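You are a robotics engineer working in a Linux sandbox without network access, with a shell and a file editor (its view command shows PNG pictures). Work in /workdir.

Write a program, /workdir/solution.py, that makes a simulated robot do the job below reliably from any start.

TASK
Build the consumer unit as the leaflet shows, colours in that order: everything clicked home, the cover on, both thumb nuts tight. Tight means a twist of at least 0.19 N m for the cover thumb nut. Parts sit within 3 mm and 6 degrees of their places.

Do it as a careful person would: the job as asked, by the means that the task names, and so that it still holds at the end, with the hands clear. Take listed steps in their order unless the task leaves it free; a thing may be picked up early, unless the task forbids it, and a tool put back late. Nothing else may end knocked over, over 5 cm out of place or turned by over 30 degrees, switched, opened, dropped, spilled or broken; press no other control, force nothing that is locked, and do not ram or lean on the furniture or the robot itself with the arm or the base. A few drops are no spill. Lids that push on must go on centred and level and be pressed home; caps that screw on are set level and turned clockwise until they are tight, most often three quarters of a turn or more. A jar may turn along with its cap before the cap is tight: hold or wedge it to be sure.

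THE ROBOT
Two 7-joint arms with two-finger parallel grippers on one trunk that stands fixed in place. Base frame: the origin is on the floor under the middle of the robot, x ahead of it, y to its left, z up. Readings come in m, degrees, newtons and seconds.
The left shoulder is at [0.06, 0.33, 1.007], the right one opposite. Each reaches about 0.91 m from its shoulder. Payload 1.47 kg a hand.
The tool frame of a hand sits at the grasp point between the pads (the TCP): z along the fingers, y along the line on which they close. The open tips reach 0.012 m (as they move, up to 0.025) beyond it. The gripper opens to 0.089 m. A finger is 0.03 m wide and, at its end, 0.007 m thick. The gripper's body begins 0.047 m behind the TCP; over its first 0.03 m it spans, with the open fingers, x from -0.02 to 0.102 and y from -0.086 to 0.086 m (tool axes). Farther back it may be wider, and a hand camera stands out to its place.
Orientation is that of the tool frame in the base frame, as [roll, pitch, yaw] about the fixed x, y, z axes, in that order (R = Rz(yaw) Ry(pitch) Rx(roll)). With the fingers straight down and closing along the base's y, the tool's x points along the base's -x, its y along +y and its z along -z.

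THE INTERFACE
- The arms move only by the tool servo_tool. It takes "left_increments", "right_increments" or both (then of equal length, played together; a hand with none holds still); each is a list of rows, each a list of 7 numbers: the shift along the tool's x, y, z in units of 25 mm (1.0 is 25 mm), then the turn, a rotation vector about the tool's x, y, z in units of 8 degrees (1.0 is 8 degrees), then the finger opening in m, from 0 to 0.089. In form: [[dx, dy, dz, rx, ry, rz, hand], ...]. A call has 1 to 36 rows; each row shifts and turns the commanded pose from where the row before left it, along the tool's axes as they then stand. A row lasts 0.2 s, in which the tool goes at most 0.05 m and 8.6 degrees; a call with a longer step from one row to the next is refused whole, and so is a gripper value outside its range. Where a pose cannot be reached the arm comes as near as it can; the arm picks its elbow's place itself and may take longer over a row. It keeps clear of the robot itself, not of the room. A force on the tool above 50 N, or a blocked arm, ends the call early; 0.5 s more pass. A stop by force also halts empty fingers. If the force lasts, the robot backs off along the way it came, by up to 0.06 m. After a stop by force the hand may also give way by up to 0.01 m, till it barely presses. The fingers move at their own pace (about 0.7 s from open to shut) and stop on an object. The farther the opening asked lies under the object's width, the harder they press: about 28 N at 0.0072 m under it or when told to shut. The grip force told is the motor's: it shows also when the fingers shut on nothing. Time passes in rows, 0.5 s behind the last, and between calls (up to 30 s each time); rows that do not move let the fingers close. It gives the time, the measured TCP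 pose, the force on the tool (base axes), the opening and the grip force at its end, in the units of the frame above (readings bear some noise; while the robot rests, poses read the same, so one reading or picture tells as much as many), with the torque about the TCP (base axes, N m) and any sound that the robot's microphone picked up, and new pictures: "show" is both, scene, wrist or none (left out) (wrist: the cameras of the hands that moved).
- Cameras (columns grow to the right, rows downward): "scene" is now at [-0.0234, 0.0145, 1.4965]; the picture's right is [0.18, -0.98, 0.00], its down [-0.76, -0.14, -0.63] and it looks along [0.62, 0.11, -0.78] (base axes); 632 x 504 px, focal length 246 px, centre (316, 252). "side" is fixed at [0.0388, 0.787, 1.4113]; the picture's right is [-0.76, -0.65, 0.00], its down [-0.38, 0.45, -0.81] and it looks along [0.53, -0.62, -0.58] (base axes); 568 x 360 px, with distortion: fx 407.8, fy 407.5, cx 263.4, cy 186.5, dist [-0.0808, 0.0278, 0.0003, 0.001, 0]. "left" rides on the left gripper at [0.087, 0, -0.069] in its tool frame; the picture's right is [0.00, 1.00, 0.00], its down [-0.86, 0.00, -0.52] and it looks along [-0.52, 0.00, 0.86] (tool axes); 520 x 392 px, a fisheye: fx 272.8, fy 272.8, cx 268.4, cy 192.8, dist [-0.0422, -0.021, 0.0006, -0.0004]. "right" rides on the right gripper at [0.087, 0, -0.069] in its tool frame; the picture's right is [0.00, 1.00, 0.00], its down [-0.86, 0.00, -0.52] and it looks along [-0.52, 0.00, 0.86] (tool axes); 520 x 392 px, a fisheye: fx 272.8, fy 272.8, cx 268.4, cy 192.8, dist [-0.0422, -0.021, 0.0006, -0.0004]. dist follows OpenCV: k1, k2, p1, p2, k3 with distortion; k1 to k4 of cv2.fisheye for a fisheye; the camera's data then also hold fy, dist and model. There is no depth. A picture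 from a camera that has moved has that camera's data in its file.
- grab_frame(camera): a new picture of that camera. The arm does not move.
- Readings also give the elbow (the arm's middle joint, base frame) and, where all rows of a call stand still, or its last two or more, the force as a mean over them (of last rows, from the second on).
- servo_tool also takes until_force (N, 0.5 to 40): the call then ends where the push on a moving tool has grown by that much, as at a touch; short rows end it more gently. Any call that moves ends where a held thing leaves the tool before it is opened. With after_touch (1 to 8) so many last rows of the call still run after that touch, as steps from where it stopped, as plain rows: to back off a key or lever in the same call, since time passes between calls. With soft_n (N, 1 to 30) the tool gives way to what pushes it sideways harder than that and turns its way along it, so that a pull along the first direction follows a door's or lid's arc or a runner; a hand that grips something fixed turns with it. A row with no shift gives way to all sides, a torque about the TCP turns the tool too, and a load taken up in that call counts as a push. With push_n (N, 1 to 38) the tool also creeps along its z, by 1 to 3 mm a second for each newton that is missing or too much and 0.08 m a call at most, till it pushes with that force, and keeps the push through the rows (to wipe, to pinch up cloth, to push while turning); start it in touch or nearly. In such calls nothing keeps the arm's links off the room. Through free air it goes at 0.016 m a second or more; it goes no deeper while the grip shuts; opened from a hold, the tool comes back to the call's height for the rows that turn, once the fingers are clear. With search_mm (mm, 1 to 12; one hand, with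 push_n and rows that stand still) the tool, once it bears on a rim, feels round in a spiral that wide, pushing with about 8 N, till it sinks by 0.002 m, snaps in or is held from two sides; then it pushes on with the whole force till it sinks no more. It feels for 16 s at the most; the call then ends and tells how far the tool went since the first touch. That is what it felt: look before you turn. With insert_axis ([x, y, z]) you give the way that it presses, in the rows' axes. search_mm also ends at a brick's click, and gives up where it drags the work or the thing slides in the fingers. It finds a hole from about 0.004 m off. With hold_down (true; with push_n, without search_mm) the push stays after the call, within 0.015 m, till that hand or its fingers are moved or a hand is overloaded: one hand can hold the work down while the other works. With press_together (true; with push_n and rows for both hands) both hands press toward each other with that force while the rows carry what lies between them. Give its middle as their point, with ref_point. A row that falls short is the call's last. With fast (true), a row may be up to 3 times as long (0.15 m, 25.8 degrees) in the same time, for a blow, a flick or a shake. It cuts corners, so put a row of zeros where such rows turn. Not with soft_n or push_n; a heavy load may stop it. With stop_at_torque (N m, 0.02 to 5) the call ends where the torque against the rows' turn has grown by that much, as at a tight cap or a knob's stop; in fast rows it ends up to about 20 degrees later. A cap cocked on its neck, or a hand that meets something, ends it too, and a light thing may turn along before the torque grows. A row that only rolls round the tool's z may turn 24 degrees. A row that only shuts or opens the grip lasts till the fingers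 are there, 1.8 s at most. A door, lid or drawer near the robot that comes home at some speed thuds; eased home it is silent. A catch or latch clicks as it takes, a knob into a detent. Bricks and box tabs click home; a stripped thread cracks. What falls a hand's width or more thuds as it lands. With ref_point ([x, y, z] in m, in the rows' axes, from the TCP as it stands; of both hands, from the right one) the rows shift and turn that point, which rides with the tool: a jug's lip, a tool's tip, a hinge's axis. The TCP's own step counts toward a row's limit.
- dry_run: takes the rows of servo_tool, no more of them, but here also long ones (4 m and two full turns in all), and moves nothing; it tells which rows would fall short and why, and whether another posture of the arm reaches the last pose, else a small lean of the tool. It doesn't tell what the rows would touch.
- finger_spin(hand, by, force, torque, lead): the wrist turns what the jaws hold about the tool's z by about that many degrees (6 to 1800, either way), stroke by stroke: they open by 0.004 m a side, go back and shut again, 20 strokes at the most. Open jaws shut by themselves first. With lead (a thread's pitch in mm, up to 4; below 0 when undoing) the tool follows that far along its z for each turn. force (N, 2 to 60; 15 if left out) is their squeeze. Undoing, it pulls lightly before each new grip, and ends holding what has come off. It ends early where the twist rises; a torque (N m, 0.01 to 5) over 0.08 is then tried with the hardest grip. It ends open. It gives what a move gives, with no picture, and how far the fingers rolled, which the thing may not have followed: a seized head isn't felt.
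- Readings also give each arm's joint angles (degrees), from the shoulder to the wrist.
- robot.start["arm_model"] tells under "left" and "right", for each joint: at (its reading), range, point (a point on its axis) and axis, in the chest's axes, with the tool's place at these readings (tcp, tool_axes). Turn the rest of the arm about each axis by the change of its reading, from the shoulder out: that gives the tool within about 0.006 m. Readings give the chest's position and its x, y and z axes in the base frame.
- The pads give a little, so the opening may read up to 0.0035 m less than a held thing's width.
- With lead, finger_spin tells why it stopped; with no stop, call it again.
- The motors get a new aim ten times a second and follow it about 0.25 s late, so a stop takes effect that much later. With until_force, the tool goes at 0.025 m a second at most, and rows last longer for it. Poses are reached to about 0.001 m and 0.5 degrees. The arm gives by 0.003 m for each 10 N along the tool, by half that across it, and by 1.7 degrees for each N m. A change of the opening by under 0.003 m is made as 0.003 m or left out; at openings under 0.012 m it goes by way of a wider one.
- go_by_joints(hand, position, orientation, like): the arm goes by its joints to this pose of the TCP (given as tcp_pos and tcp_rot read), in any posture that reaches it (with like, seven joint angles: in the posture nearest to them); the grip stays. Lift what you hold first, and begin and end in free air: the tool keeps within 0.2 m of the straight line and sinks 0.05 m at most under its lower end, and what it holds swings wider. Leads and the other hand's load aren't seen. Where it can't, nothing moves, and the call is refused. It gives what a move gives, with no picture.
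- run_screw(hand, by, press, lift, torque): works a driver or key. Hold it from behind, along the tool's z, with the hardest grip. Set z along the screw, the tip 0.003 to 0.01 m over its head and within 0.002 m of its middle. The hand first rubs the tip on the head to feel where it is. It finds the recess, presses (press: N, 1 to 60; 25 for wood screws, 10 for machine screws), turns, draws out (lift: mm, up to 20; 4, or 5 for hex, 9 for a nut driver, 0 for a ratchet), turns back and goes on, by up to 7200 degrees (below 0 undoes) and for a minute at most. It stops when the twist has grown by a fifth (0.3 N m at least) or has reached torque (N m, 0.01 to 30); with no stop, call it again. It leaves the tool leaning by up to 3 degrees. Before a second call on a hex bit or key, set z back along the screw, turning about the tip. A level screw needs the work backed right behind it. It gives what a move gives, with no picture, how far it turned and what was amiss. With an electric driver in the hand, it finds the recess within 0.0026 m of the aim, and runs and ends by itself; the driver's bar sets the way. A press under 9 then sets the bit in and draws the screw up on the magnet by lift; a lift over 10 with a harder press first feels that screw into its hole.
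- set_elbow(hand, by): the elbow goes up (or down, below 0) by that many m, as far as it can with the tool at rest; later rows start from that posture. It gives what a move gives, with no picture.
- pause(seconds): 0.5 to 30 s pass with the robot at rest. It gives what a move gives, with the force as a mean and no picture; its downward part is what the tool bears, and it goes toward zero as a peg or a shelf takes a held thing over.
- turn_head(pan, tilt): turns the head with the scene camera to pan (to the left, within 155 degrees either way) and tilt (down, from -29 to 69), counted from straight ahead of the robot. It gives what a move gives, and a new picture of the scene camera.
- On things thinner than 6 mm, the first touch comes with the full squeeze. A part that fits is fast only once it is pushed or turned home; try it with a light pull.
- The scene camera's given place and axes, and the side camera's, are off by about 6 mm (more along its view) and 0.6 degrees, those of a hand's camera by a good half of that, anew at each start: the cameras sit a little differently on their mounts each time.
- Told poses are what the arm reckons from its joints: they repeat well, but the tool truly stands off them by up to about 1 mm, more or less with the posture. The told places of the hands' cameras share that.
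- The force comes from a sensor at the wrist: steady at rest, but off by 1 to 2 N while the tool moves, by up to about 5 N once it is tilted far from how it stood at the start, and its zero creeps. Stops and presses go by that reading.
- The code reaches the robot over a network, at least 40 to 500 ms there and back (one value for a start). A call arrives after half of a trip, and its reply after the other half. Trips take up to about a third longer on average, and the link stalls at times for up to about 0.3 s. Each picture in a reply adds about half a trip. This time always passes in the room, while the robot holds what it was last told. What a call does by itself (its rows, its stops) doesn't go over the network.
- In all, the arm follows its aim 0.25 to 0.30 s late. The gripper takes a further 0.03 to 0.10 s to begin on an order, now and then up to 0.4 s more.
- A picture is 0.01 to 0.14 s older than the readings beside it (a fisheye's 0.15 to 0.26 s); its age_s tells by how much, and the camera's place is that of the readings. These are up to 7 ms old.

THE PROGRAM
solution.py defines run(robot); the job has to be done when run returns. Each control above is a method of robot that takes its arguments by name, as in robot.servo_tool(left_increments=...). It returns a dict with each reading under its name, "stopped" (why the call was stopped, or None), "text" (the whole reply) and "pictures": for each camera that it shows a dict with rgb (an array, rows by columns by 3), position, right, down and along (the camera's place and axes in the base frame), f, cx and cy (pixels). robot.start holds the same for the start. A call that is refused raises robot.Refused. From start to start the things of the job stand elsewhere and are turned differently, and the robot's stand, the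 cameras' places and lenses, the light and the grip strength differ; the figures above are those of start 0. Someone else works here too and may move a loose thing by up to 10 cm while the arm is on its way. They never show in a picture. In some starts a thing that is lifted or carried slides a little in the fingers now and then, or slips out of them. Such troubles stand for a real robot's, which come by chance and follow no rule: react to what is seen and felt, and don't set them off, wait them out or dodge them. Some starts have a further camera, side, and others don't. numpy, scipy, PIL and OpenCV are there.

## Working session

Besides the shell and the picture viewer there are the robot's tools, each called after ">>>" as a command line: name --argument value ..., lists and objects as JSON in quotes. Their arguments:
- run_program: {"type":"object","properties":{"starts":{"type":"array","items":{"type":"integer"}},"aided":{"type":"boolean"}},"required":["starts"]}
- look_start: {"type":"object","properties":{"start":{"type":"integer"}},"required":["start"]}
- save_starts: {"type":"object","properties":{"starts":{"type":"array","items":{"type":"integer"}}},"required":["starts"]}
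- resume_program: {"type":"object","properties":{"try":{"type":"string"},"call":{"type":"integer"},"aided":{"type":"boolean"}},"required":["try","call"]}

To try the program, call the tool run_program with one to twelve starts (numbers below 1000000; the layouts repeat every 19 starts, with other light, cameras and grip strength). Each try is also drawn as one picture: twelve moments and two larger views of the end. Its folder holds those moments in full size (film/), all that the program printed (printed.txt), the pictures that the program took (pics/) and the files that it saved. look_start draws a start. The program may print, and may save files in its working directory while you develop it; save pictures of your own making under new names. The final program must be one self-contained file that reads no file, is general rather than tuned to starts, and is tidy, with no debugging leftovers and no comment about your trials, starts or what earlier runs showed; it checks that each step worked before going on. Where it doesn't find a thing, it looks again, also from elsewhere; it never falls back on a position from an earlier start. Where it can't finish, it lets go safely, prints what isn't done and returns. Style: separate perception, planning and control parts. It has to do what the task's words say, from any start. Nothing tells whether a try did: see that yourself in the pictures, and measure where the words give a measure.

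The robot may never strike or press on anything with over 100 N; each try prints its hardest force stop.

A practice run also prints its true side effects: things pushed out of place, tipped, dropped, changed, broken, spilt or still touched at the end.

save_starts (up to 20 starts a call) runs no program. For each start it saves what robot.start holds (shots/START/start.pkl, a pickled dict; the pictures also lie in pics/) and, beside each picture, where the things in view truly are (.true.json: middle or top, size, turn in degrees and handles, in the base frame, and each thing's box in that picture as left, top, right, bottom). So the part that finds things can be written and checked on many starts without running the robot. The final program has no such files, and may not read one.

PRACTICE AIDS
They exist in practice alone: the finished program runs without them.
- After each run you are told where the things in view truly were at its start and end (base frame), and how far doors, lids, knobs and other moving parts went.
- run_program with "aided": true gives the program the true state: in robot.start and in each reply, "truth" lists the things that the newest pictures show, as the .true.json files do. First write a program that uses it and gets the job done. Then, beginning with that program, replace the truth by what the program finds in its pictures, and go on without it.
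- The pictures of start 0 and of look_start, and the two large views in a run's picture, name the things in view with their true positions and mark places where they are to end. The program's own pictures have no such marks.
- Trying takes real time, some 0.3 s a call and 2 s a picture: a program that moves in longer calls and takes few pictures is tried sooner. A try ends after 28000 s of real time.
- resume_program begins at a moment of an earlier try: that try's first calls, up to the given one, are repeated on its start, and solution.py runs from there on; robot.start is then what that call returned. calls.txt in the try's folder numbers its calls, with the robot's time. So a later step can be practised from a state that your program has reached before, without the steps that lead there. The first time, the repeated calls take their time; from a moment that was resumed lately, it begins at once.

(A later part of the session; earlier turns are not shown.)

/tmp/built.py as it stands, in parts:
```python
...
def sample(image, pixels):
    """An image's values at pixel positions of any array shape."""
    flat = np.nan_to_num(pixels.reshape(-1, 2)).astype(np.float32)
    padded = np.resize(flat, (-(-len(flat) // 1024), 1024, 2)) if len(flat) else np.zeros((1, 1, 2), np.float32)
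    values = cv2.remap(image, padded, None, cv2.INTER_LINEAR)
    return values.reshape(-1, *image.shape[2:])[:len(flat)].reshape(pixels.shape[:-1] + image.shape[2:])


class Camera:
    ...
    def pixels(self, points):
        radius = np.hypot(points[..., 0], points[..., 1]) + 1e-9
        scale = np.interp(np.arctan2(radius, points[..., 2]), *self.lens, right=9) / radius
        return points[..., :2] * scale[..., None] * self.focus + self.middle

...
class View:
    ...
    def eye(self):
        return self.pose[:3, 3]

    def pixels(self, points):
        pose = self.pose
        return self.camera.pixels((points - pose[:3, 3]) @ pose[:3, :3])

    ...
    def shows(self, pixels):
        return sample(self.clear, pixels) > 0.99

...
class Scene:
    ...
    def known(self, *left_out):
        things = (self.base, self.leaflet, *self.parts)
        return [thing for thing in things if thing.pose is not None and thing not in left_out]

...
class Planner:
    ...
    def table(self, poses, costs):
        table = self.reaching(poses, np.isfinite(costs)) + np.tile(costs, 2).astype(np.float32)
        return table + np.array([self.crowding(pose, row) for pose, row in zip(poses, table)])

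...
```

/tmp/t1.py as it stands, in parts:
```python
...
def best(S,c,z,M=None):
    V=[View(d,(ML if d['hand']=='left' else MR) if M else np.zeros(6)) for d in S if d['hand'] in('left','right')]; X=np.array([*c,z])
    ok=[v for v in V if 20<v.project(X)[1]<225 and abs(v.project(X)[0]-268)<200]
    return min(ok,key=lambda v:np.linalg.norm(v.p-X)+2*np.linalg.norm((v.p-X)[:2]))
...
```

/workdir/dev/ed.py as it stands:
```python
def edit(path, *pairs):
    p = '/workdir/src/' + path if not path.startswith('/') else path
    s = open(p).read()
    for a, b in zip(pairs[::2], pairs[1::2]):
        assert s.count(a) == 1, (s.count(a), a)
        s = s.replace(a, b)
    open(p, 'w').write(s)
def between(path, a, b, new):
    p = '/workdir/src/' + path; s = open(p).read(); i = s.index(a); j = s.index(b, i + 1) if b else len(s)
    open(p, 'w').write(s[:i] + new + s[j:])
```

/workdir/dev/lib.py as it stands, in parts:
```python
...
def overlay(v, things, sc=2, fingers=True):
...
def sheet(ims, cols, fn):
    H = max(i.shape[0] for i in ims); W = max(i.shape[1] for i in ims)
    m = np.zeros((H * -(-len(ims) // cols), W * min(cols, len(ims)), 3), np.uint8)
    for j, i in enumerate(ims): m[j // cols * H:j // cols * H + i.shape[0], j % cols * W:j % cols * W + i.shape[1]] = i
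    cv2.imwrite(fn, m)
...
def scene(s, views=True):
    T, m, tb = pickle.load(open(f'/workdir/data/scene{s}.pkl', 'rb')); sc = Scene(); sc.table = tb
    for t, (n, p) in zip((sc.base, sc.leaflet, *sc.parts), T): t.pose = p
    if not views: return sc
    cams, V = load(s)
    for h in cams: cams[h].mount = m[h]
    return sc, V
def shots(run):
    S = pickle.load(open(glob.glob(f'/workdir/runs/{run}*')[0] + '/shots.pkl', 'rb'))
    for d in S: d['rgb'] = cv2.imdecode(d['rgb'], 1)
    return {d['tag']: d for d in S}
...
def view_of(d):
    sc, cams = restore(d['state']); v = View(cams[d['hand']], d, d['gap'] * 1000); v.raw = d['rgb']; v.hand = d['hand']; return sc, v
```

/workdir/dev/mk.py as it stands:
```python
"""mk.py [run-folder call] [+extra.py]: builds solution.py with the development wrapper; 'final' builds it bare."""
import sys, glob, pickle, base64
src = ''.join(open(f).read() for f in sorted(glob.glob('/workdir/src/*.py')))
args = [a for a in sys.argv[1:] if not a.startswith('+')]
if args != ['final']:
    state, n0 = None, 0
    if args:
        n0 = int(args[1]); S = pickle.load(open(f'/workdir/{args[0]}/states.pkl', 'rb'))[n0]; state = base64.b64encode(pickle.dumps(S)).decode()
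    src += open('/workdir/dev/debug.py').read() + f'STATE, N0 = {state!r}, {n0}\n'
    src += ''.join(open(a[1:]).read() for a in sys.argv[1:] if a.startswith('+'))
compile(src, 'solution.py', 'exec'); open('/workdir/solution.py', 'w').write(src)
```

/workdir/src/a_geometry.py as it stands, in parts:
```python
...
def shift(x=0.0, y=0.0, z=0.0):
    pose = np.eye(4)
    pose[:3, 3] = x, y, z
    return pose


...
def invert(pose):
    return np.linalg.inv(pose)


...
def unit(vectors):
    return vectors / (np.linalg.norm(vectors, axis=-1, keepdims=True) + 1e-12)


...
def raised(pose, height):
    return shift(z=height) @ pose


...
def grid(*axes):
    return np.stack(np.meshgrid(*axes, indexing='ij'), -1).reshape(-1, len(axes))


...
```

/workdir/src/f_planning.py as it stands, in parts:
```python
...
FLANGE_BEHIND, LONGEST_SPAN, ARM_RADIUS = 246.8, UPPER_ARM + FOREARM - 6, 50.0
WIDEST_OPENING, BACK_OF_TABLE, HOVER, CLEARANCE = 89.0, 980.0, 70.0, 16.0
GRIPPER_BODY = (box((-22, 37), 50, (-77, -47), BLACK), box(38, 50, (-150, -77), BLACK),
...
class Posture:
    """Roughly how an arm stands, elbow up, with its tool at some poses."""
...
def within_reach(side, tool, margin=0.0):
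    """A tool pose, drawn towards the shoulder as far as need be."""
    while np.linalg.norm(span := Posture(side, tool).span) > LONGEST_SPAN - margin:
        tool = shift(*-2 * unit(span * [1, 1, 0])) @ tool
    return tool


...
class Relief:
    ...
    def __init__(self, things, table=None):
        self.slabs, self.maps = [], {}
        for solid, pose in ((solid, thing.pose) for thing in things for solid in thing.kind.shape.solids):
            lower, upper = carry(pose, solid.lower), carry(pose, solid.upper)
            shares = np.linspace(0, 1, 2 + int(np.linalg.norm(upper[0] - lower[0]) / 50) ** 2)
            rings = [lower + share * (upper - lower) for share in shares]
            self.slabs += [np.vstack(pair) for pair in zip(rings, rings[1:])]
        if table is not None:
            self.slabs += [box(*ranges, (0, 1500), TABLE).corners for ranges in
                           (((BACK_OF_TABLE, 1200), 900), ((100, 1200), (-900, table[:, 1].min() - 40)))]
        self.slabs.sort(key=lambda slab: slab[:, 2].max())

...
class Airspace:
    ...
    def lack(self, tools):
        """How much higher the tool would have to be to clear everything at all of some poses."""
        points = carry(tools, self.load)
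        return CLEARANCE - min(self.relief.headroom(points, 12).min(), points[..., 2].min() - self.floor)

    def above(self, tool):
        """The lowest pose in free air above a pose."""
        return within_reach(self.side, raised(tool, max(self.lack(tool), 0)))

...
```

```bash
kill -- -$(cat /tmp/bash_jobs.1000/0f1324efd6fc/pid); cd /workdir && export OMP_NUM_THREADS=1 OPENBLAS_NUM_THREADS=1 && cat > /tmp/t.py <<'EOF'
exec(open('dev/lib.py').read())
ims=[]
for s in (18,4):
    sc,V=scene(s); e=sc.table[:,1].min()
    R=[v for v in V if v.hand=='right' and v.eye[1]<-200][:4]
    print(s,e,[v.eye.round() for v in R])
    xs=np.arange(450,900,1.5); zs=np.arange(700,950,1.5); best=[]
    for y in np.arange(e-400,e+10,5):
        P=grid(xs,[y],zs); I=[];M=[]
        for v in R:
            px=v.pixels(P); I.append(sample(v.rgb,px).sum(1).reshape(len(xs),-1)); M.append(v.shows(px).reshape(len(xs),-1))
        I=[i-cv2.GaussianBlur(i,(0,0),6) for i in I]; M=[cv2.erode(m.astype(np.uint8),np.ones((15,15)))>0 for m in M]
        c=[np.corrcoef(I[a][M[a]&M[b]],I[b][M[a]&M[b]])[0,1] for a in range(len(R)) for b in range(a) if (M[a]&M[b]).sum()>1500]
        best.append((round(float(np.mean(c)),2) if c else -1,y-e))
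    print(sorted(best)[::-1][:5])
    ims+=[v.raw[:,:,::-1] for v in R[:2]]
sheet(ims,2,'v/a.png')
EOF
python /tmp/t.py
```

```text
18 -466.0 [array([ 549., -431., 1071.]), array([ 739., -380., 1071.]), array([ 549., -251., 1071.])]
[(0.9, np.float64(-115.0)), (0.75, np.float64(-120.0)), (0.27, np.float64(-110.0)), (0.12, np.float64(-45.0)), (0.11, np.float64(-125.0))]
4 -666.0 [array([ 549., -429., 1067.]), array([ 740., -378., 1067.]), array([ 549., -249., 1067.])]
[(0.96, np.float64(-120.0)), (0.88, np.float64(-115.0)), (0.88, np.float64(-125.0)), (0.71, np.float64(-130.0)), (0.69, np.float64(-110.0))]
```

View /workdir/v/a.png

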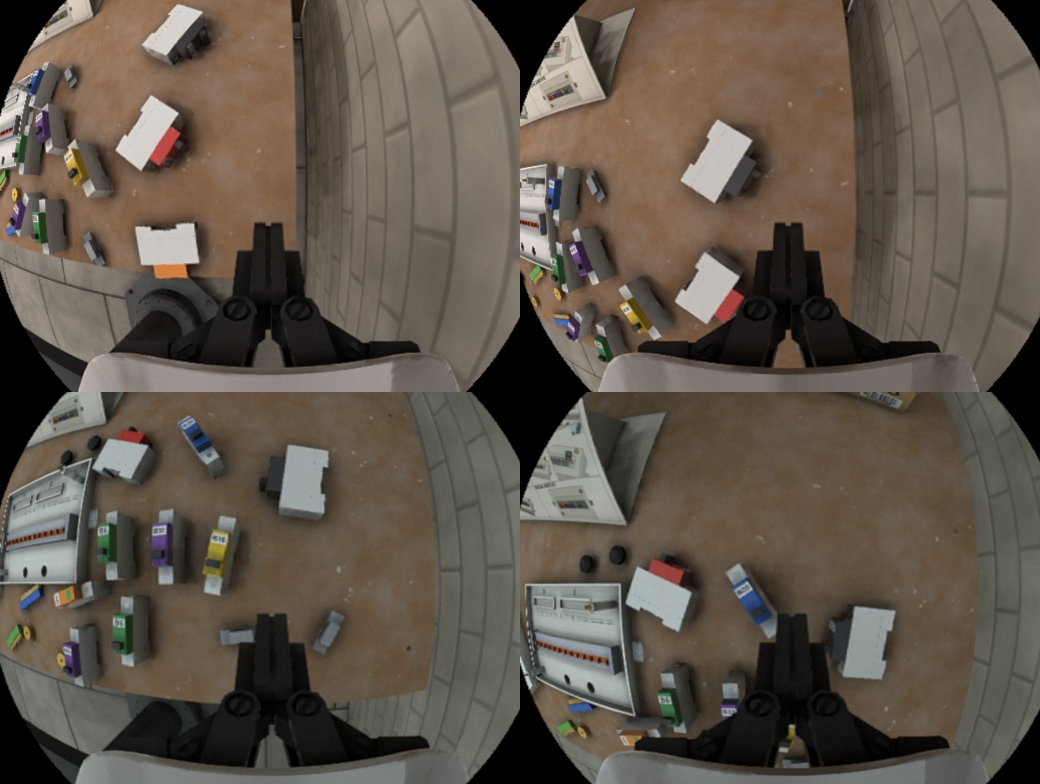

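```bash
cd /workdir && export OMP_NUM_THREADS=1 OPENBLAS_NUM_THREADS=1 && cat > /tmp/e.py <<'EOF'
exec(open('dev/ed.py').read())
between('f_planning.py', "    while np.linalg.norm(span :=", "    return tool", '''    for _ in range(200):
        span = Posture(side, tool).span
        if np.linalg.norm(span) < LONGEST_SPAN - margin:
            break
        tool = shift(*-2 * unit(span * [1, 1, 0])) @ tool
''')
edit('f_planning.py', "table[:, 1].min() - 40", "table[:, 1].min() - WALL_GAP", "WIDEST_OPENING, BACK_OF_TABLE, HOVER, CLEARANCE = 89.0, 980.0, 70.0, 16.0", "WIDEST_OPENING, HOVER, CLEARANCE = 89.0, 70.0, 16.0\nBACK_OF_TABLE, WALL_GAP = 980.0, 85.0",
 "raised(tool, max(self.lack(tool), 0))", "raised(tool, np.clip(self.lack(tool), 0, 200))")
EOF
python /tmp/e.py; python dev/mk.py; (nohup python dev/plan_all.py 24 5 6 7 8 9 10 > /tmp/p1.txt 2>&1 &) ; (nohup python dev/plan_all.py 24 13 14 15 16 17 18 > /tmp/p2.txt 2>&1 &)
```

```text
(no output)
```

>>> run_program --starts '[0,3,4,5,6,9]'

```text
start 0: the program ran to its end; ended at 2440 s after 1476 calls; force stops 0; side effects: none; picture: runs/018_start0/film.png
truly, at the start (base frame, m): consumer unit cover middle [0.676, 0.468, 0.761], turned -16.0 degrees; main switch module middle [0.856, -0.231, 0.758], turned 140.0 degrees; surge module middle [0.746, -0.321, 0.749], turned -78.0 degrees; earth leakage module middle [0.598, -0.272, 0.758], turned -102.0 degrees; purple breaker middle [0.654, -0.14, 0.778], turned -91.0 degrees; purple breaker middle [0.598, -0.038, 0.778], turned -103.0 degrees; blue breaker middle [0.769, -0.136, 0.778], turned -99.0 degrees; yellow breaker middle [0.705, -0.194, 0.778], turned -99.0 degrees; green breaker middle [0.585, -0.102, 0.778], turned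 -95.0 degrees; green breaker middle [0.535, -0.146, 0.778], turned -89.0 degrees; neutral bar middle [0.558, 0.076, 0.747], turned -169.0 degrees; earth bar middle [0.524, 0.243, 0.747], turned -156.0 degrees; cable grommet middle [0.51, -0.212, 0.751], turned -174.0 degrees; cable grommet middle [0.502, 0.157, 0.751], turned 69.0 degrees; blanking plate middle [0.649, -0.352, 0.75], turned 117.0 degrees; cover thumb nut middle [0.458, 0.388, 0.747], turned 21.0 degrees
truly, at the end (base frame, m): consumer unit cover middle [0.695, 0.135, 0.793], turned -90.0 degrees; main switch module middle [0.683, 0.234, 0.793], turned -90.0 degrees; surge module middle [0.682, 0.206, 0.797], turned 90.0 degrees; earth leakage module middle [0.683, 0.18, 0.793], turned -90.0 degrees; purple breaker middle [0.683, 0.135, 0.793], turned -90.0 degrees; purple breaker middle [0.683, 0.152, 0.793], turned -90.0 degrees; blue breaker middle [0.683, 0.116, 0.793], turned -90.0 degrees; yellow breaker middle [0.683, 0.098, 0.793], turned -90.0 degrees; green breaker middle [0.683, 0.062, 0.793], turned -90.0 degrees; green breaker middle [0.683, 0.081, 0.793], turned -90.0 degrees; neutral bar middle [0.468, 0.253, 0.747], turned 78.0 degrees; earth bar middle [0.757, 0.107, 0.76], turned 90.0 degrees; cable grommet middle [0.62, 0.095, 0.752], turned 147.0 degrees; cable grommet middle [0.62, 0.165, 0.752], turned 69.0 degrees; blanking plate middle [0.649, -0.352, 0.75], turned 117.0 degrees; cover thumb nut middle [0.463, 0.387, 0.747], turned 21.0 degrees
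Stopped, as the thumb nut could not be brought to its place. Not fitted: thumb nut, thumb nut, blanking plate, blanking plate

start 3: the program ran to its end; ended at 573 s after 285 calls; force stops 0; side effects: none; picture: runs/018_start3/film.png
truly, at the start (base frame, m): consumer unit cover middle [0.67, 0.416, 0.761], turned 5.0 degrees; main switch module middle [0.817, 0.009, 0.778], turned -12.0 degrees; surge module middle [0.605, -0.36, 0.749], turned 156.0 degrees; earth leakage module middle [0.467, -0.304, 0.758], turned 80.0 degrees; purple breaker middle [0.629, -0.184, 0.778], turned -101.0 degrees; purple breaker middle [0.541, -0.14, 0.778], turned -92.0 degrees; blue breaker middle [0.806, -0.171, 0.778], turned -102.0 degrees; yellow breaker middle [0.662, -0.241, 0.778], turned -113.0 degrees; green breaker middle [0.706, -0.126, 0.778], turned -78.0 degrees; green breaker middle [0.521, -0.204, 0.778], turned -85.0 degrees; neutral bar middle [0.484, 0.229, 0.747], turned -69.0 degrees; earth bar middle [0.781, 0.262, 0.747], turned -17.0 degrees; cable grommet middle [0.534, -0.094, 0.751], turned -158.0 degrees; cable grommet middle [0.532, 0.155, 0.751], turned -77.0 degrees; blanking plate middle [0.786, -0.343, 0.75], turned 42.0 degrees; cover thumb nut middle [0.525, 0.076, 0.747], turned 116.0 degrees
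truly, at the end (base frame, m): consumer unit cover middle [0.67, 0.416, 0.761], turned 5.0 degrees; main switch module middle [0.817, 0.009, 0.778], turned -12.0 degrees; surge module middle [0.605, -0.36, 0.749], turned 156.0 degrees; earth leakage module middle [0.467, -0.304, 0.758], turned 80.0 degrees; purple breaker middle [0.629, -0.184, 0.778], turned -101.0 degrees; purple breaker middle [0.541, -0.14, 0.778], turned -92.0 degrees; blue breaker middle [0.806, -0.171, 0.778], turned -102.0 degrees; yellow breaker middle [0.662, -0.241, 0.778], turned -113.0 degrees; green breaker middle [0.706, -0.126, 0.778], turned -78.0 degrees; green breaker middle [0.521, -0.204, 0.778], turned -85.0 degrees; neutral bar middle [0.778, 0.154, 0.76], turned 88.0 degrees; earth bar middle [0.781, 0.262, 0.747], turned -17.0 degrees; cable grommet middle [0.62, 0.045, 0.752], turned -68.0 degrees; cable grommet middle [0.62, 0.115, 0.752], turned -77.0 degrees; blanking plate middle [0.786, -0.343, 0.75], turned 42.0 degrees; cover thumb nut middle [0.525, 0.076, 0.747], turned 116.0 degrees
Stopped, as the neutral bar could not be brought to its place. Not fitted: neutral bar, earth bar, main switch, surge module, earth leakage module, purple breaker, purple breaker, blue breaker, yellow breaker, green breaker, green breaker, cover, thumb nut, thumb nut, blanking plate, blanking plate

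start 4: the program ran to its end; ended at 612 s after 264 calls; force stops 0; side effects: none; picture: runs/018_start4/film.png
truly, at the start (base frame, m): consumer unit cover middle [0.609, 0.296, 0.761], turned -148.0 degrees; main switch module middle [0.735, -0.228, 0.758], turned -23.0 degrees; surge module middle [0.533, -0.171, 0.774], turned 15.0 degrees; earth leakage module middle [0.673, -0.457, 0.758], turned 81.0 degrees; purple breaker middle [0.589, -0.316, 0.778], turned -88.0 degrees; purple breaker middle [0.449, -0.169, 0.778], turned -95.0 degrees; blue breaker middle [0.722, -0.343, 0.778], turned -57.0 degrees; yellow breaker middle [0.579, -0.377, 0.778], turned -102.0 degrees; green breaker middle [0.595, -0.241, 0.778], turned -85.0 degrees; green breaker middle [0.492, -0.264, 0.778], turned -94.0 degrees; neutral bar middle [0.525, -0.007, 0.747], turned 110.0 degrees; earth bar middle [0.441, 0.081, 0.747], turned -59.0 degrees; cable grommet middle [0.769, -0.075, 0.751], turned 132.0 degrees; cable grommet middle [0.779, -0.143, 0.751], turned -88.0 degrees; blanking plate middle [0.487, -0.397, 0.75], turned -172.0 degrees; cover thumb nut middle [0.426, -0.097, 0.747], turned 149.0 degrees
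truly, at the end (base frame, m): consumer unit cover middle [0.609, 0.296, 0.761], turned -148.0 degrees; main switch module middle [0.735, -0.228, 0.758], turned -23.0 degrees; surge module middle [0.533, -0.171, 0.774], turned 15.0 degrees; earth leakage module middle [0.673, -0.457, 0.758], turned 81.0 degrees; purple breaker middle [0.589, -0.316, 0.778], turned -88.0 degrees; purple breaker middle [0.449, -0.169, 0.778], turned -95.0 degrees; blue breaker middle [0.722, -0.343, 0.778], turned -57.0 degrees; yellow breaker middle [0.579, -0.377, 0.778], turned -102.0 degrees; green breaker middle [0.595, -0.241, 0.778], turned -85.0 degrees; green breaker middle [0.492, -0.264, 0.778], turned -94.0 degrees; neutral bar middle [0.45, 0.172, 0.752], turned 139.0 degrees; earth bar middle [0.441, 0.081, 0.747], turned -59.0 degrees; cable grommet middle [0.57, -0.055, 0.752], turned 131.0 degrees; cable grommet middle [0.57, 0.015, 0.752], turned -73.0 degrees; blanking plate middle [0.487, -0.397, 0.75], turned -172.0 degrees; cover thumb nut middle [0.426, -0.097, 0.747], turned 149.0 degrees
Stopped, as the neutral bar could not be brought to its place. Not fitted: neutral bar, earth bar, main switch, surge module, earth leakage module, purple breaker, purple breaker, blue breaker, yellow breaker, green breaker, green breaker, cover, thumb nut, thumb nut, blanking plate, blanking plate

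start 5: the program ran to its end; ended at 2572 s after 1357 calls; force stops 0; side effects: none; picture: runs/018_start5/film.png
truly, at the start (base frame, m): consumer unit cover middle [0.674, 0.481, 0.761], turned 42.0 degrees; main switch module middle [0.704, -0.128, 0.778], turned -6.0 degrees; surge module middle [0.752, -0.386, 0.749], turned -6.0 degrees; earth leakage module middle [0.49, -0.417, 0.758], turned -164.0 degrees; purple breaker middle [0.586, -0.18, 0.778], turned -67.0 degrees; purple breaker middle [0.475, -0.08, 0.778], turned -105.0 degrees; blue breaker middle [0.721, -0.207, 0.778], turned -76.0 degrees; yellow breaker middle [0.511, -0.238, 0.778], turned -101.0 degrees; green breaker middle [0.586, -0.111, 0.778], turned -83.0 degrees; green breaker middle [0.458, -0.16, 0.778], turned -114.0 degrees; neutral bar middle [0.444, 0.266, 0.747], turned -175.0 degrees; earth bar middle [0.528, 0.096, 0.747], turned -80.0 degrees; cable grommet middle [0.797, 0.033, 0.751], turned -118.0 degrees; cable grommet middle [0.786, -0.268, 0.751], turned 16.0 degrees; blanking plate middle [0.678, -0.267, 0.75], turned -60.0 degrees; cover thumb nut middle [0.504, 0.022, 0.747], turned 25.0 degrees
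truly, at the end (base frame, m): consumer unit cover middle [0.646, 0.086, 0.788], turned -90.0 degrees; main switch module middle [0.633, 0.184, 0.794], turned -90.0 degrees; surge module middle [0.633, 0.157, 0.789], turned -90.0 degrees; earth leakage module middle [0.633, 0.13, 0.793], turned -90.0 degrees; purple breaker middle [0.633, 0.085, 0.793], turned -90.0 degrees; purple breaker middle [0.633, 0.103, 0.793], turned -90.0 degrees; blue breaker middle [0.633, 0.068, 0.793], turned -90.0 degrees; yellow breaker middle [0.633, 0.05, 0.793], turned -90.0 degrees; green breaker middle [0.633, 0.014, 0.793], turned -90.0 degrees; green breaker middle [0.633, 0.032, 0.793], turned -90.0 degrees; neutral bar middle [0.707, 0.163, 0.76], turned 90.0 degrees; earth bar middle [0.666, -0.172, 0.747], turned -77.0 degrees; cable grommet middle [0.57, 0.045, 0.752], turned -133.0 degrees; cable grommet middle [0.57, 0.115, 0.752], turned 19.0 degrees; blanking plate middle [0.678, -0.267, 0.75], turned -60.0 degrees; cover thumb nut middle [0.573, 0.205, 0.817], turned -90.0 degrees
Stopped, as the thumb nut could not be brought to its place. Not fitted: thumb nut, thumb nut, blanking plate, blanking plate

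start 6: the program ran to its end; ended at 2652 s after 1210 calls; force stops 0; side effects: none; picture: runs/018_start6/film.png
truly, at the start (base frame, m): consumer unit cover middle [0.698, 0.526, 0.761], turned -121.0 degrees; main switch module middle [0.504, -0.288, 0.758], turned -114.0 degrees; surge module middle [0.747, -0.282, 0.749], turned 112.0 degrees; earth leakage module middle [0.881, -0.118, 0.758], turned -78.0 degrees; purple breaker middle [0.628, -0.123, 0.778], turned -76.0 degrees; purple breaker middle [0.502, -0.075, 0.778], turned -74.0 degrees; blue breaker middle [0.748, -0.197, 0.778], turned -99.0 degrees; yellow breaker middle [0.643, -0.174, 0.778], turned -99.0 degrees; green breaker middle [0.655, -0.078, 0.778], turned -91.0 degrees; green breaker middle [0.522, -0.154, 0.778], turned -91.0 degrees; neutral bar middle [0.52, 0.069, 0.747], turned 155.0 degrees; earth bar middle [0.457, 0.17, 0.747], turned -119.0 degrees; cable grommet middle [0.559, -0.019, 0.751], turned 107.0 degrees; cable grommet middle [0.748, -0.1, 0.751], turned -45.0 degrees; blanking plate middle [0.641, -0.26, 0.75], turned -111.0 degrees; cover thumb nut middle [0.519, 0.253, 0.747], turned -49.0 degrees
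truly, at the end (base frame, m): consumer unit cover middle [0.696, 0.135, 0.788], turned -90.0 degrees; main switch module middle [0.683, 0.234, 0.794], turned -90.0 degrees; surge module middle [0.683, 0.207, 0.788], turned -90.0 degrees; earth leakage module middle [0.683, 0.18, 0.793], turned -90.0 degrees; purple breaker middle [0.683, 0.135, 0.793], turned -90.0 degrees; purple breaker middle [0.683, 0.153, 0.793], turned -90.0 degrees; blue breaker middle [0.683, 0.117, 0.793], turned -90.0 degrees; yellow breaker middle [0.683, 0.099, 0.793], turned -90.0 degrees; green breaker middle [0.683, 0.063, 0.793], turned -90.0 degrees; green breaker middle [0.683, 0.081, 0.793], turned -90.0 degrees; neutral bar middle [0.757, 0.213, 0.76], turned -90.0 degrees; earth bar middle [0.757, 0.107, 0.76], turned 90.0 degrees; cable grommet middle [0.62, 0.165, 0.752], turned 92.0 degrees; cable grommet middle [0.62, 0.095, 0.752], turned -59.0 degrees; blanking plate middle [0.641, -0.26, 0.75], turned -111.0 degrees; cover thumb nut middle [0.623, 0.255, 0.82], turned -152.0 degrees
Stopped, as the thumb nut could not be brought to its place. Not fitted: thumb nut, thumb nut, blanking plate, blanking plate

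start 9: the program ran to its end; ended at 650 s after 303 calls; force stops 0; side effects: none; picture: runs/018_start9/film.png
truly, at the start (base frame, m): consumer unit cover middle [0.72, 0.411, 0.761], turned -15.0 degrees; main switch module middle [0.854, -0.353, 0.758], turned 169.0 degrees; surge module middle [0.67, -0.49, 0.749], turned -47.0 degrees; earth leakage module middle [0.677, -0.371, 0.758], turned -14.0 degrees; purple breaker middle [0.635, -0.257, 0.778], turned -91.0 degrees; purple breaker middle [0.506, -0.181, 0.778], turned -95.0 degrees; blue breaker middle [0.761, -0.208, 0.778], turned -86.0 degrees; yellow breaker middle [0.676, -0.297, 0.778], turned -92.0 degrees; green breaker middle [0.633, -0.201, 0.778], turned -69.0 degrees; green breaker middle [0.509, -0.22, 0.778], turned -90.0 degrees; neutral bar middle [0.63, 0.25, 0.747], turned 176.0 degrees; earth bar middle [0.501, 0.071, 0.747], turned 95.0 degrees; cable grommet middle [0.515, 0.183, 0.751], turned 176.0 degrees; cable grommet middle [0.488, -0.352, 0.751], turned 141.0 degrees; blanking plate middle [0.516, -0.099, 0.75], turned -16.0 degrees; cover thumb nut middle [0.554, -0.021, 0.747], turned 131.0 degrees
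truly, at the end (base frame, m): consumer unit cover middle [0.72, 0.411, 0.761], turned -15.0 degrees; main switch module middle [0.854, -0.353, 0.758], turned 169.0 degrees; surge module middle [0.67, -0.49, 0.749], turned -47.0 degrees; earth leakage module middle [0.677, -0.371, 0.758], turned -14.0 degrees; purple breaker middle [0.635, -0.257, 0.778], turned -91.0 degrees; purple breaker middle [0.506, -0.181, 0.778], turned -95.0 degrees; blue breaker middle [0.761, -0.208, 0.778], turned -86.0 degrees; yellow breaker middle [0.676, -0.297, 0.778], turned -92.0 degrees; green breaker middle [0.633, -0.201, 0.778], turned -69.0 degrees; green breaker middle [0.509, -0.22, 0.778], turned -90.0 degrees; neutral bar middle [0.76, 0.12, 0.761], turned 114.0 degrees; earth bar middle [0.501, 0.071, 0.747], turned 95.0 degrees; cable grommet middle [0.62, -0.005, 0.752], turned -158.0 degrees; cable grommet middle [0.62, 0.065, 0.752], turned 143.0 degrees; blanking plate middle [0.516, -0.099, 0.75], turned -16.0 degrees; cover thumb nut middle [0.554, -0.021, 0.747], turned 131.0 degrees
Stopped, as the neutral bar could not be brought to its place. Not fitted: neutral bar, earth bar, main switch, surge module, earth leakage module, purple breaker, purple breaker, blue breaker, yellow breaker, green breaker, green breaker, cover, thumb nut, thumb nut, blanking plate, blanking plate
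```

```bash
cd /workdir; cat /tmp/p1.txt /tmp/p2.txt | cut -c1-240; for d in runs/018*; do echo $d; tail -n 1 $d/log.txt | cut -c1-200; done
```

```text
layout 5 steps 25 time 48
  earth lea (2, array([850., -94.])) c99.0 t8.9 R w50 lean30/30 roll58/-89 ->[515. 138.] | HIGH 1011 | L w82 lean30/60 roll-41/14 ->[515. 100.] | L w45 lean0/0 roll27/104
layout 6 steps 29 time 56
  neutral b (1, array([494.,  84.])) c25.5 t11.0 L w80 lean10/10 roll56/-104 ->[471.  95.] | R w80 lean60/30 roll7/76 ->[465.  85.] | L w80 lean10/10 roll13/-153
  main swit (2, array([ 640., -434.])) c99.0 t14.9 R w45 lean60/30 roll134/-98 | TROUBLE there is no way through the air held=False
  surge mod (2, array([ 863., -327.])) c99.0 t70.4 R w50 lean20/20 roll31/-84 ->[ 703. -516.] | R w45 lean60/30 roll-0/-94 | HIGH 1098
  cover     (0, array([775., 353.])) c99.0 t0.6 L w28 lean20/20 roll-127/53 | HIGH 1154
layout 7 steps 23 time 143
layout 8 steps 27 time 53
  earth bar (1, array([490.,  68.])) c25.9 t6.2 R w24 lean0/0 roll53/-103 ->[525.  96.] | R w80 lean60/30 roll-5/93 ->[515.  90.] | L w80 lean20/20 roll56/35
  main swit (2, array([ 890., -361.])) c99.0 t5.3 R w45 lean45/45 roll11/74 ->[515.  90.] | HIGH 1106 | L w45 lean0/0 roll28/108
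  surge mod (1, array([ 644., -467.])) c99.0 t8.0 R w82 lean0/0 roll-28/-87 ->[ 639. -482.] | R w82 lean30/60 roll-60/-3 ->[515.  90.] | TROUBLE there is no way through the air held=False | L w45 lean0/0 roll42/-69
layout 9 steps 28 time 67
  earth bar None c99.0 t0.5 NO PLAN
layout 10 steps 21 time 35
  earth lea (2, array([ 479., -263.])) c99.0 t6.9 R w45 lean30/60 roll-132/-56 ->[455. 175.] | L w45 lean0/0 roll-38/-75 | TROUBLE there is no way through the air held=False
layout 13 steps 28 time 61
  neutral b None c99.0 t15.4 NO PLAN
  earth bar (1, array([549., 188.])) c28.1 t8.6 L w24 lean0/0 roll98/-52 ->[540. 271.] | L w80 lean60/30 roll16/-42 ->[520. 315.] | L w80 lean20/20 roll74/-153
  earth lea (2, array([ 526., -319.])) c99.0 t3.7 R w82 lean30/60 roll21/4 ->[500. 115.] | L w45 lean0/0 roll-94/-76 | TROUBLE there is no way through the air held=False
  cover     (0, array([668., 515.])) c99.0 t0.7 L w60 lean10/10 roll67/-104 ->[650. 505.] | HIGH 1068 | L w28 lean0/0 roll11/28 | HIGH 1033
layout 14 steps 27 time 70
layout 15 steps 25 time 125
  cover     (0, array([617., 519.])) c99.0 t0.3 L w28 lean0/0 roll-40/30 | HIGH 1057
layout 16 steps 25 time 51
  missing neutral bar
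  earth bar (1, array([455., -14.])) c25.8 t4.8 L w24 lean0/0 roll-52/96 ->[525.  -6.] | L w80 lean60/30 roll4/-71 ->[515.   0.] | L w80 lean20/20 roll95/35
layout 17 steps 26 time 53
  earth bar (1, array([578., 155.])) c24.0 t4.4 L w24 lean0/0 roll-43/-43 ->[523. 308.] | L w80 lean60/30 roll13/29 ->[515. 300.] | L w14 lean10/10 roll-55/-83
  earth lea (2, array([ 788., -276.])) c99.0 t3.4 R w45 lean45/45 roll108/71 ->[485.  85.] | TROUBLE there is no way through the air held=False | L w45 lean0/0 roll30/99
layout 18 steps 29 time 42
runs/018_start0
end #1476 t2440 cpu 158 loose ['thumb nut', 'thumb nut', 'blanking plate', 'blanking plate']
runs/018_start3
end #285 t573 cpu 68 loose ['neutral bar', 'earth bar', 'main switch', 'surge module', 'earth leakage module', 'purple breaker', 'purple breaker', 'blue breaker', 'yellow breaker', 'green breaker', 'g
runs/018_start4
end #264 t612 cpu 69 loose ['neutral bar', 'earth bar', 'main switch', 'surge module', 'earth leakage module', 'purple breaker', 'purple breaker', 'blue breaker', 'yellow breaker', 'green breaker', 'g
runs/018_start5
end #1357 t2572 cpu 167 loose ['thumb nut', 'thumb nut', 'blanking plate', 'blanking plate']
runs/018_start6
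end #1210 t2652 cpu 141 loose ['thumb nut', 'thumb nut', 'blanking plate', 'blanking plate']
runs/018_start9
end #303 t650 cpu 75 loose ['neutral bar', 'earth bar', 'main switch', 'surge module', 'earth leakage module', 'purple breaker', 'purple breaker', 'blue breaker', 'yellow breaker', 'green breaker', 'g
```

```bash
cd /workdir; for s in 3 4 9; do echo == $s; sed -n '/neutral/,$p' runs/018_start$s/log.txt | cut -c1-170 | head -52; done
```

```text
== 3
#76 t176 neutral bar r1 [494. 232.] left w24 lean 0/0 roll -55/-48 -> [530. 236.] tip [-0. -4. 12.] c21.8 cpu2.4
   check #81 [-0.2  0.   0.4  0.   0.2  0. ] 
#90 t198 neutral bar r1 [530. 236.] left w80 lean 60/30 roll 15/-56 -> [520. 230.] tip [0.  9.  5.2] c17.3 cpu1.8
   check #95 [ 0.9  0.   1.7  0.  -0.1 -0. ] 
      #102 go_by_joints REFUSED it found no way there; nothing moved
     feel 3 stopped 12.5 above
#108 t230 neutral bar r0 [520. 230.] left w80 lean 0/0 roll 43/14 FINAL tip [0.  8.7 9.2] c6.7 cpu0.4
   check #112 [-0.8  1.2  0.   0.   0.   0.3] 
   inhand [-2.9  0.1  1.4 -0.1 -2.9  0.1] 0.83 150
   base #119 [ 0.1 -0.2 -0. ] [694.8  83.9]
     feel 14 True [-0.7  2.   3.3]  gap 79.9
     feel 39.0 False [-0.8  2.5  1.2]  gap 79.9
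      #129 servo_tool ['left hand out of reach, approached as far as the arm can: row 3 (row 3: the arm is stretched; short by 0.004 m and 0.0 degrees)', 'stopped in row 
   TROUBLE in press_home stopped in row 4 (left hand): the held thing left the tool; the commanded pose is now the measured one
#129 t267 neutral bar r0 [757. 162.] left w80 lean 10/10 roll 16/16 FINAL tip [-0.  11.1  7.6] c7.7 cpu1.5
   check #134 [-0.6  0.9  0.   0.   0.   0. ] 
   inhand [ 6.4  0.  -5.8  0.1 -7.1 -0.1] 0.81 167
   base #140 [-0.  0. -0.] [694.8  83.9]
     feel 14 True [ 1.   2.6 -0.5]  gap 79.9
     feel 39.0 False [ 1.4  5.2 -1.4]  gap 79.9
     feel 39.0 False [ -0.8  -0.5 -16.5]  gap 0.0
   TROUBLE in press_home the part cannot be pressed home
#150 t310 neutral bar r0 [757. 162.] left w80 lean 10/10 roll 16/16 FINAL tip [-0.  -5.7 11.8] c8.0 cpu1.5
   check #155 lost ['neutral bar']
      swing #208 off [ -7.   3.  -0. 115.   0.  61. -77.] [  6.   3. -14. 115.   1.  62. -78.] [1.  0.1]
   found again #220 neutral bar [760.7 157.9] -> None
   found again #284 neutral bar None -> None
#284 NO PLAN neutral bar
end #285 t573 cpu 68 loose ['neutral bar', 'earth bar', 'main switch', 'surge module', 'earth leakage module', 'purple breaker', 'purple breaker', 'blue breaker', 'yellow
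== 4
#95 t245 neutral bar r1 [516. -11.] left w80 lean 0/0 roll -123/27 -> [501. -63.] tip [ 0.  -5.4 -3.8] c22.3 cpu3.3
   check #99 [ 0.1  0.  -0.6  0.   0.6  0. ] 
#108 t274 neutral bar r1 [501. -63.] left w80 lean 60/30 roll 7/-58 -> [450. 170.] tip [0.  9.  5.2] c15.9 cpu3.8
   check #113 [ 0.5  0.  -0.7  0.   0.1  0. ] 
     feel 3 stopped 12.7 above
#122 t305 neutral bar r0 [450. 170.] left w14 lean 0/0 roll -23/-68 FINAL tip [3.6 0.  8.1] c4.6 cpu0.3
   check #126 [0.7 0.  0.  0.  0.  0.8] 
      #130 servo_tool ['stopped in row 5 (left hand): the held thing left the tool; the commanded pose is now the measured one']
   TROUBLE in install stopped in row 5 (left hand): the held thing left the tool; the commanded pose is now the measured one
   found again #199 neutral bar [449.4 170.6] -> None
   found again #263 neutral bar None -> None
#263 NO PLAN neutral bar
end #264 t612 cpu 69 loose ['neutral bar', 'earth bar', 'main switch', 'surge module', 'earth leakage module', 'purple breaker', 'purple breaker', 'blue breaker', 'yellow
== 9
#116 t257 neutral bar r1 [630. 239.] left w24 lean 0/0 roll 4/48 -> [536. 165.] tip [-0. -4. 12.] c23.1 cpu4.5
   check #121 [-0.2  0.   0.4  0.  -0.1 -0. ] 
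#130 t284 neutral bar r1 [536. 165.] left w80 lean 60/30 roll -12/-76 -> [530. 175.] tip [0.  9.  5.2] c18.2 cpu2.1
   check #135 [0.5 0.  0.2 0.  0.4 0. ] 
     feel 3 stopped 12.5 above
#146 t318 neutral bar r0 [530. 175.] left w80 lean 10/10 roll 64/21 FINAL tip [-0.  11.1  7.6] c7.7 cpu1.6
   check #150 [-0.9  0.7  0.   0.   0.  -0.4] 
   inhand [ 3.2  0.1 -3.9 -0.  -4.7  0. ] 0.86 162
   base #157 [0. 0. 0.] [695.3  35. ]
     feel 14 True [1.1 2.7 3.8]  gap 80.0
     feel 39.0 False [1.6 5.1 1.2]  gap 80.0
     feel 39.0 False [-1.   4.4 -4.9]  gap 73.9
   TROUBLE in press_home the part cannot be pressed home
#167 t366 neutral bar r0 [757. 113.] left w80 lean 10/10 roll 21/21 FINAL tip [-0.  11.1  7.6] c7.7 cpu1.4
   check #172 lost ['neutral bar']
   found again #238 neutral bar [758.  108.8] -> None
   found again #302 neutral bar None -> None
#302 NO PLAN neutral bar
end #303 t650 cpu 75 loose ['neutral bar', 'earth bar', 'main switch', 'surge module', 'earth leakage module', 'purple breaker', 'purple breaker', 'blue breaker', 'yellow
```

```bash
cd /workdir; for s in 0 5 6; do echo == $s; grep -n -A12 -E "^#.* (neutral|earth) bar .*FINAL" runs/018_start$s/log.txt | grep -E "bar|inhand|feel|TROUBLE" | cut -c1-150 | head -24; done; cat dev/show.py
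```

```text
== 0
27:#129 t260 neutral bar r0 [515.  90.] left w14 lean 0/0 roll -47/100 FINAL tip [-0.   0.   8.1] c5.1 cpu0.3
29-   inhand [-0.7 -0.1 -2.5  0.1 -1.6 -0.3] 0.91 151
31-     feel 14 True [ 1.   0.2 -0.1]  gap 14.0
32-     feel 39.0 False [ 0.8  0.2 -1.3]  gap 14.0
33-     feel 39.0 False [0.8 2.5 4.2]  gap 8.0
34-   TROUBLE in press_home the part cannot be pressed home
35:#151 t302 neutral bar r0 [757. 214.] left w14 lean 0/0 roll -81/-81 FINAL tip [3.6 0.  8.1] c6.3 cpu0.2
37-   inhand [-0.1 -0.   0.7  0.2  1.6 -0.2] 0.9 147
39-     feel 14 True [-0.3  0.6  0.2]  gap 14.0
40-     feel 39.0 False [-0.3  0.8  0. ]  gap 14.0
41-     feel 39.0 False [0.3 1.3 1. ]  gap 8.0
42-#173 t349 earth bar r1 [529. 234.] left w80 lean 60/30 roll -145/21 -> [515. 180.] tip [0.  9.  5.2] c22.2 cpu2.1
44-     feel 5 stopped 8.0 above
45-   TROUBLE in pick_up the fingers met something on their way down
46-   found again #190 earth bar [524.5 244.1] -> (array([525.7, 242.6, 747. ]), 1)
47-#190 t381 earth bar r1 [530. 232.] left w24 lean 0/0 roll 35/48 -> [521. 170.] tip [-0. -4. 12.] c25.6 cpu2.2
53:#221 t432 earth bar r0 [515. 180.] left w14 lean 20/20 roll -40/95 FINAL tip [-9.8  0.  12.9] c10.4 cpu1.5
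55-   inhand [-0.3  0.1 -1.6 -0.3  1.1 -0.4] 0.94 141
57-     feel 14 True [0.3 0.2 2.3]  gap 14.0
58-     feel 39.0 False [-0.1 -0.2  1. ] CLICK gap 14.0
== 5
26:#127 t261 neutral bar r0 [470. 260.] left w14 lean 0/0 roll 100/-76 FINAL tip [-0.   0.   8.1] c3.8 cpu0.4
28-   inhand [ 1.3  0.1 -2.8  0.4 -0.4 -0.3] 0.89 154
30-     feel 14 True [-0.3  0.6 -0.8]  gap 14.0
31-     feel 39.0 False [-0.3  0.3 -2.2] CLICK gap 14.0
32-#144 t294 earth bar r1 [540.  98.] left w80 lean 60/30 roll 11/14 -> [470. 260.] tip [0.  9.  5.2] c16.5 cpu3.0
34-     feel 3 stopped 13.0 above
35:#160 t326 earth bar r0 [470. 260.] left w14 lean 0/0 roll -66/-67 FINAL tip [3.6 0.  8.1] c4.7 cpu0.3
37-   inhand [ 1.5  0.  -4.2 -0.   0.2 -0.2] 0.84 148
39-     feel 14 True [-0.1  1.   1.9]  gap 14.0
40-     feel 39.0 False [ 0.4  0.8 -1.7]  gap 14.0
41-     feel 39.0 False [0.1 1.3 0.5]  gap 8.1
44-   inhand [-1.3  0.7 -1.   1.3  0.5  0.1] 0.87 214
46-     feel 39.0 False [0.3 0.6 0.8]  gap 45.2
47-     feel 39.0 False [0.8 4.8 8.6]  gap 45.2
== 6
28:#127 t284 neutral bar r0 [525.  85.] left w14 lean 0/0 roll -32/99 FINAL tip [-0.   0.   8.1] c4.9 cpu0.4
30-   inhand [ 2.2 -0.5 -1.3 -0.4 -3.5  0. ] 0.93 152
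32-     feel 14 True [0.  0.6 1.5]  gap 14.0
33-     feel 39.0 False [ 0.   0.3 -1.5] CLICK gap 14.0
34-#144 t318 earth bar r1 [466. 165.] left w24 lean 0/0 roll -97/-48 -> [526. 103.] tip [-0. -4. 12.] c24.1 cpu2.4
36-#159 t347 earth bar r1 [526. 103.] left w80 lean 60/30 roll 10/-72 -> [515. 100.] tip [0.  9.  5.2] c19.4 cpu2.0
39-     feel 3 stopped 12.0 above
40:#177 t380 earth bar r0 [515. 100.] left w80 lean 10/10 roll 73/21 FINAL tip [-0.  11.3  8.8] c8.9 cpu1.4
42-   inhand [-0.5 -0.3 -1.3 -0.7 -2.   1. ] 0.88 166
44-     feel 14 True [0.3 0.2 0.9]  gap 80.1
45-     feel 39.0 False [-0.3  1.8 -3.4] CLICK gap 80.1
51-   inhand [-0.1 -0.7  0.2 -0.4 -0.  -0.4] 0.97 160
exec(open('dev/lib.py').read())
S = shots(sys.argv[1]); ims = []; scale = float(os.environ.get('SC', 1))
for n in map(int, sys.argv[2:]):
    d = S[n]
    if d['state'] and not os.environ.get('RAW'):
        sc, v = view_of(d); im = overlay(v, sc.known(), scale, False)
    else: im = cv2.resize(d['rgb'][:, :, ::-1], None, fx=scale, fy=scale, interpolation=cv2.INTER_CUBIC).copy()
    cv2.putText(im, str(n), (5, 20), 0, 0.6, (0, 255, 255), 2); ims.append(im)
sheet(ims, int(os.environ.get('COLS', 3)), 'v/a.png')
```

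```bash
cd /workdir; export OMP_NUM_THREADS=1 OPENBLAS_NUM_THREADS=1; cat > dev/show2.py <<'EOF'
"""show2.py run:call ...  crops round the fingertips (env CROP=x0,y0,x1,y1)"""
exec(open('dev/lib.py').read())
ims = []; scale = float(os.environ.get('SC', 2)); cache = {}
x0, y0, x1, y1 = map(int, os.environ.get('CROP', '130,90,400,330').split(','))
for a in sys.argv[1:]:
    r, n = a.split(':'); S = cache.setdefault(r, None) or shots(r); cache[r] = S; d = S[int(n)]
    if d['state'] and not os.environ.get('RAW'):
        sc, v = view_of(d)
        if d.get('held'): sc.parts[d['held'][0]].pose = v.tool @ invert(d['held'][1])
        im = overlay(v, sc.known(), scale, False)
    else: im = cv2.resize(d['rgb'][:, :, ::-1], None, fx=scale, fy=scale, interpolation=cv2.INTER_CUBIC)
    im = im[int(y0 * scale):int(y1 * scale), int(x0 * scale):int(x1 * scale)].copy()
    cv2.putText(im, a[4:], (5, 20), 0, 0.6, (0, 255, 255), 2); ims.append(im)
sheet(ims, int(os.environ.get('COLS', 3)), 'v/a.png')
EOF
grep -A5 -E "^#(129|144|160) " runs/018_start[05]/log.txt | grep "base #"; python dev/show2.py 018_start3:119 018_start9:157 018_start0:140 018_start5:171 018_start3:140 018_start4:126 2>&1 | tail -1
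```

```text
runs/018_start0/log.txt-   base #140 [-0.1  0.  -0. ] [695.4 135.6]
runs/018_start5/log.txt-   base #171 [ 0.6 -0.3 -0. ] [644.8  84.7]
```

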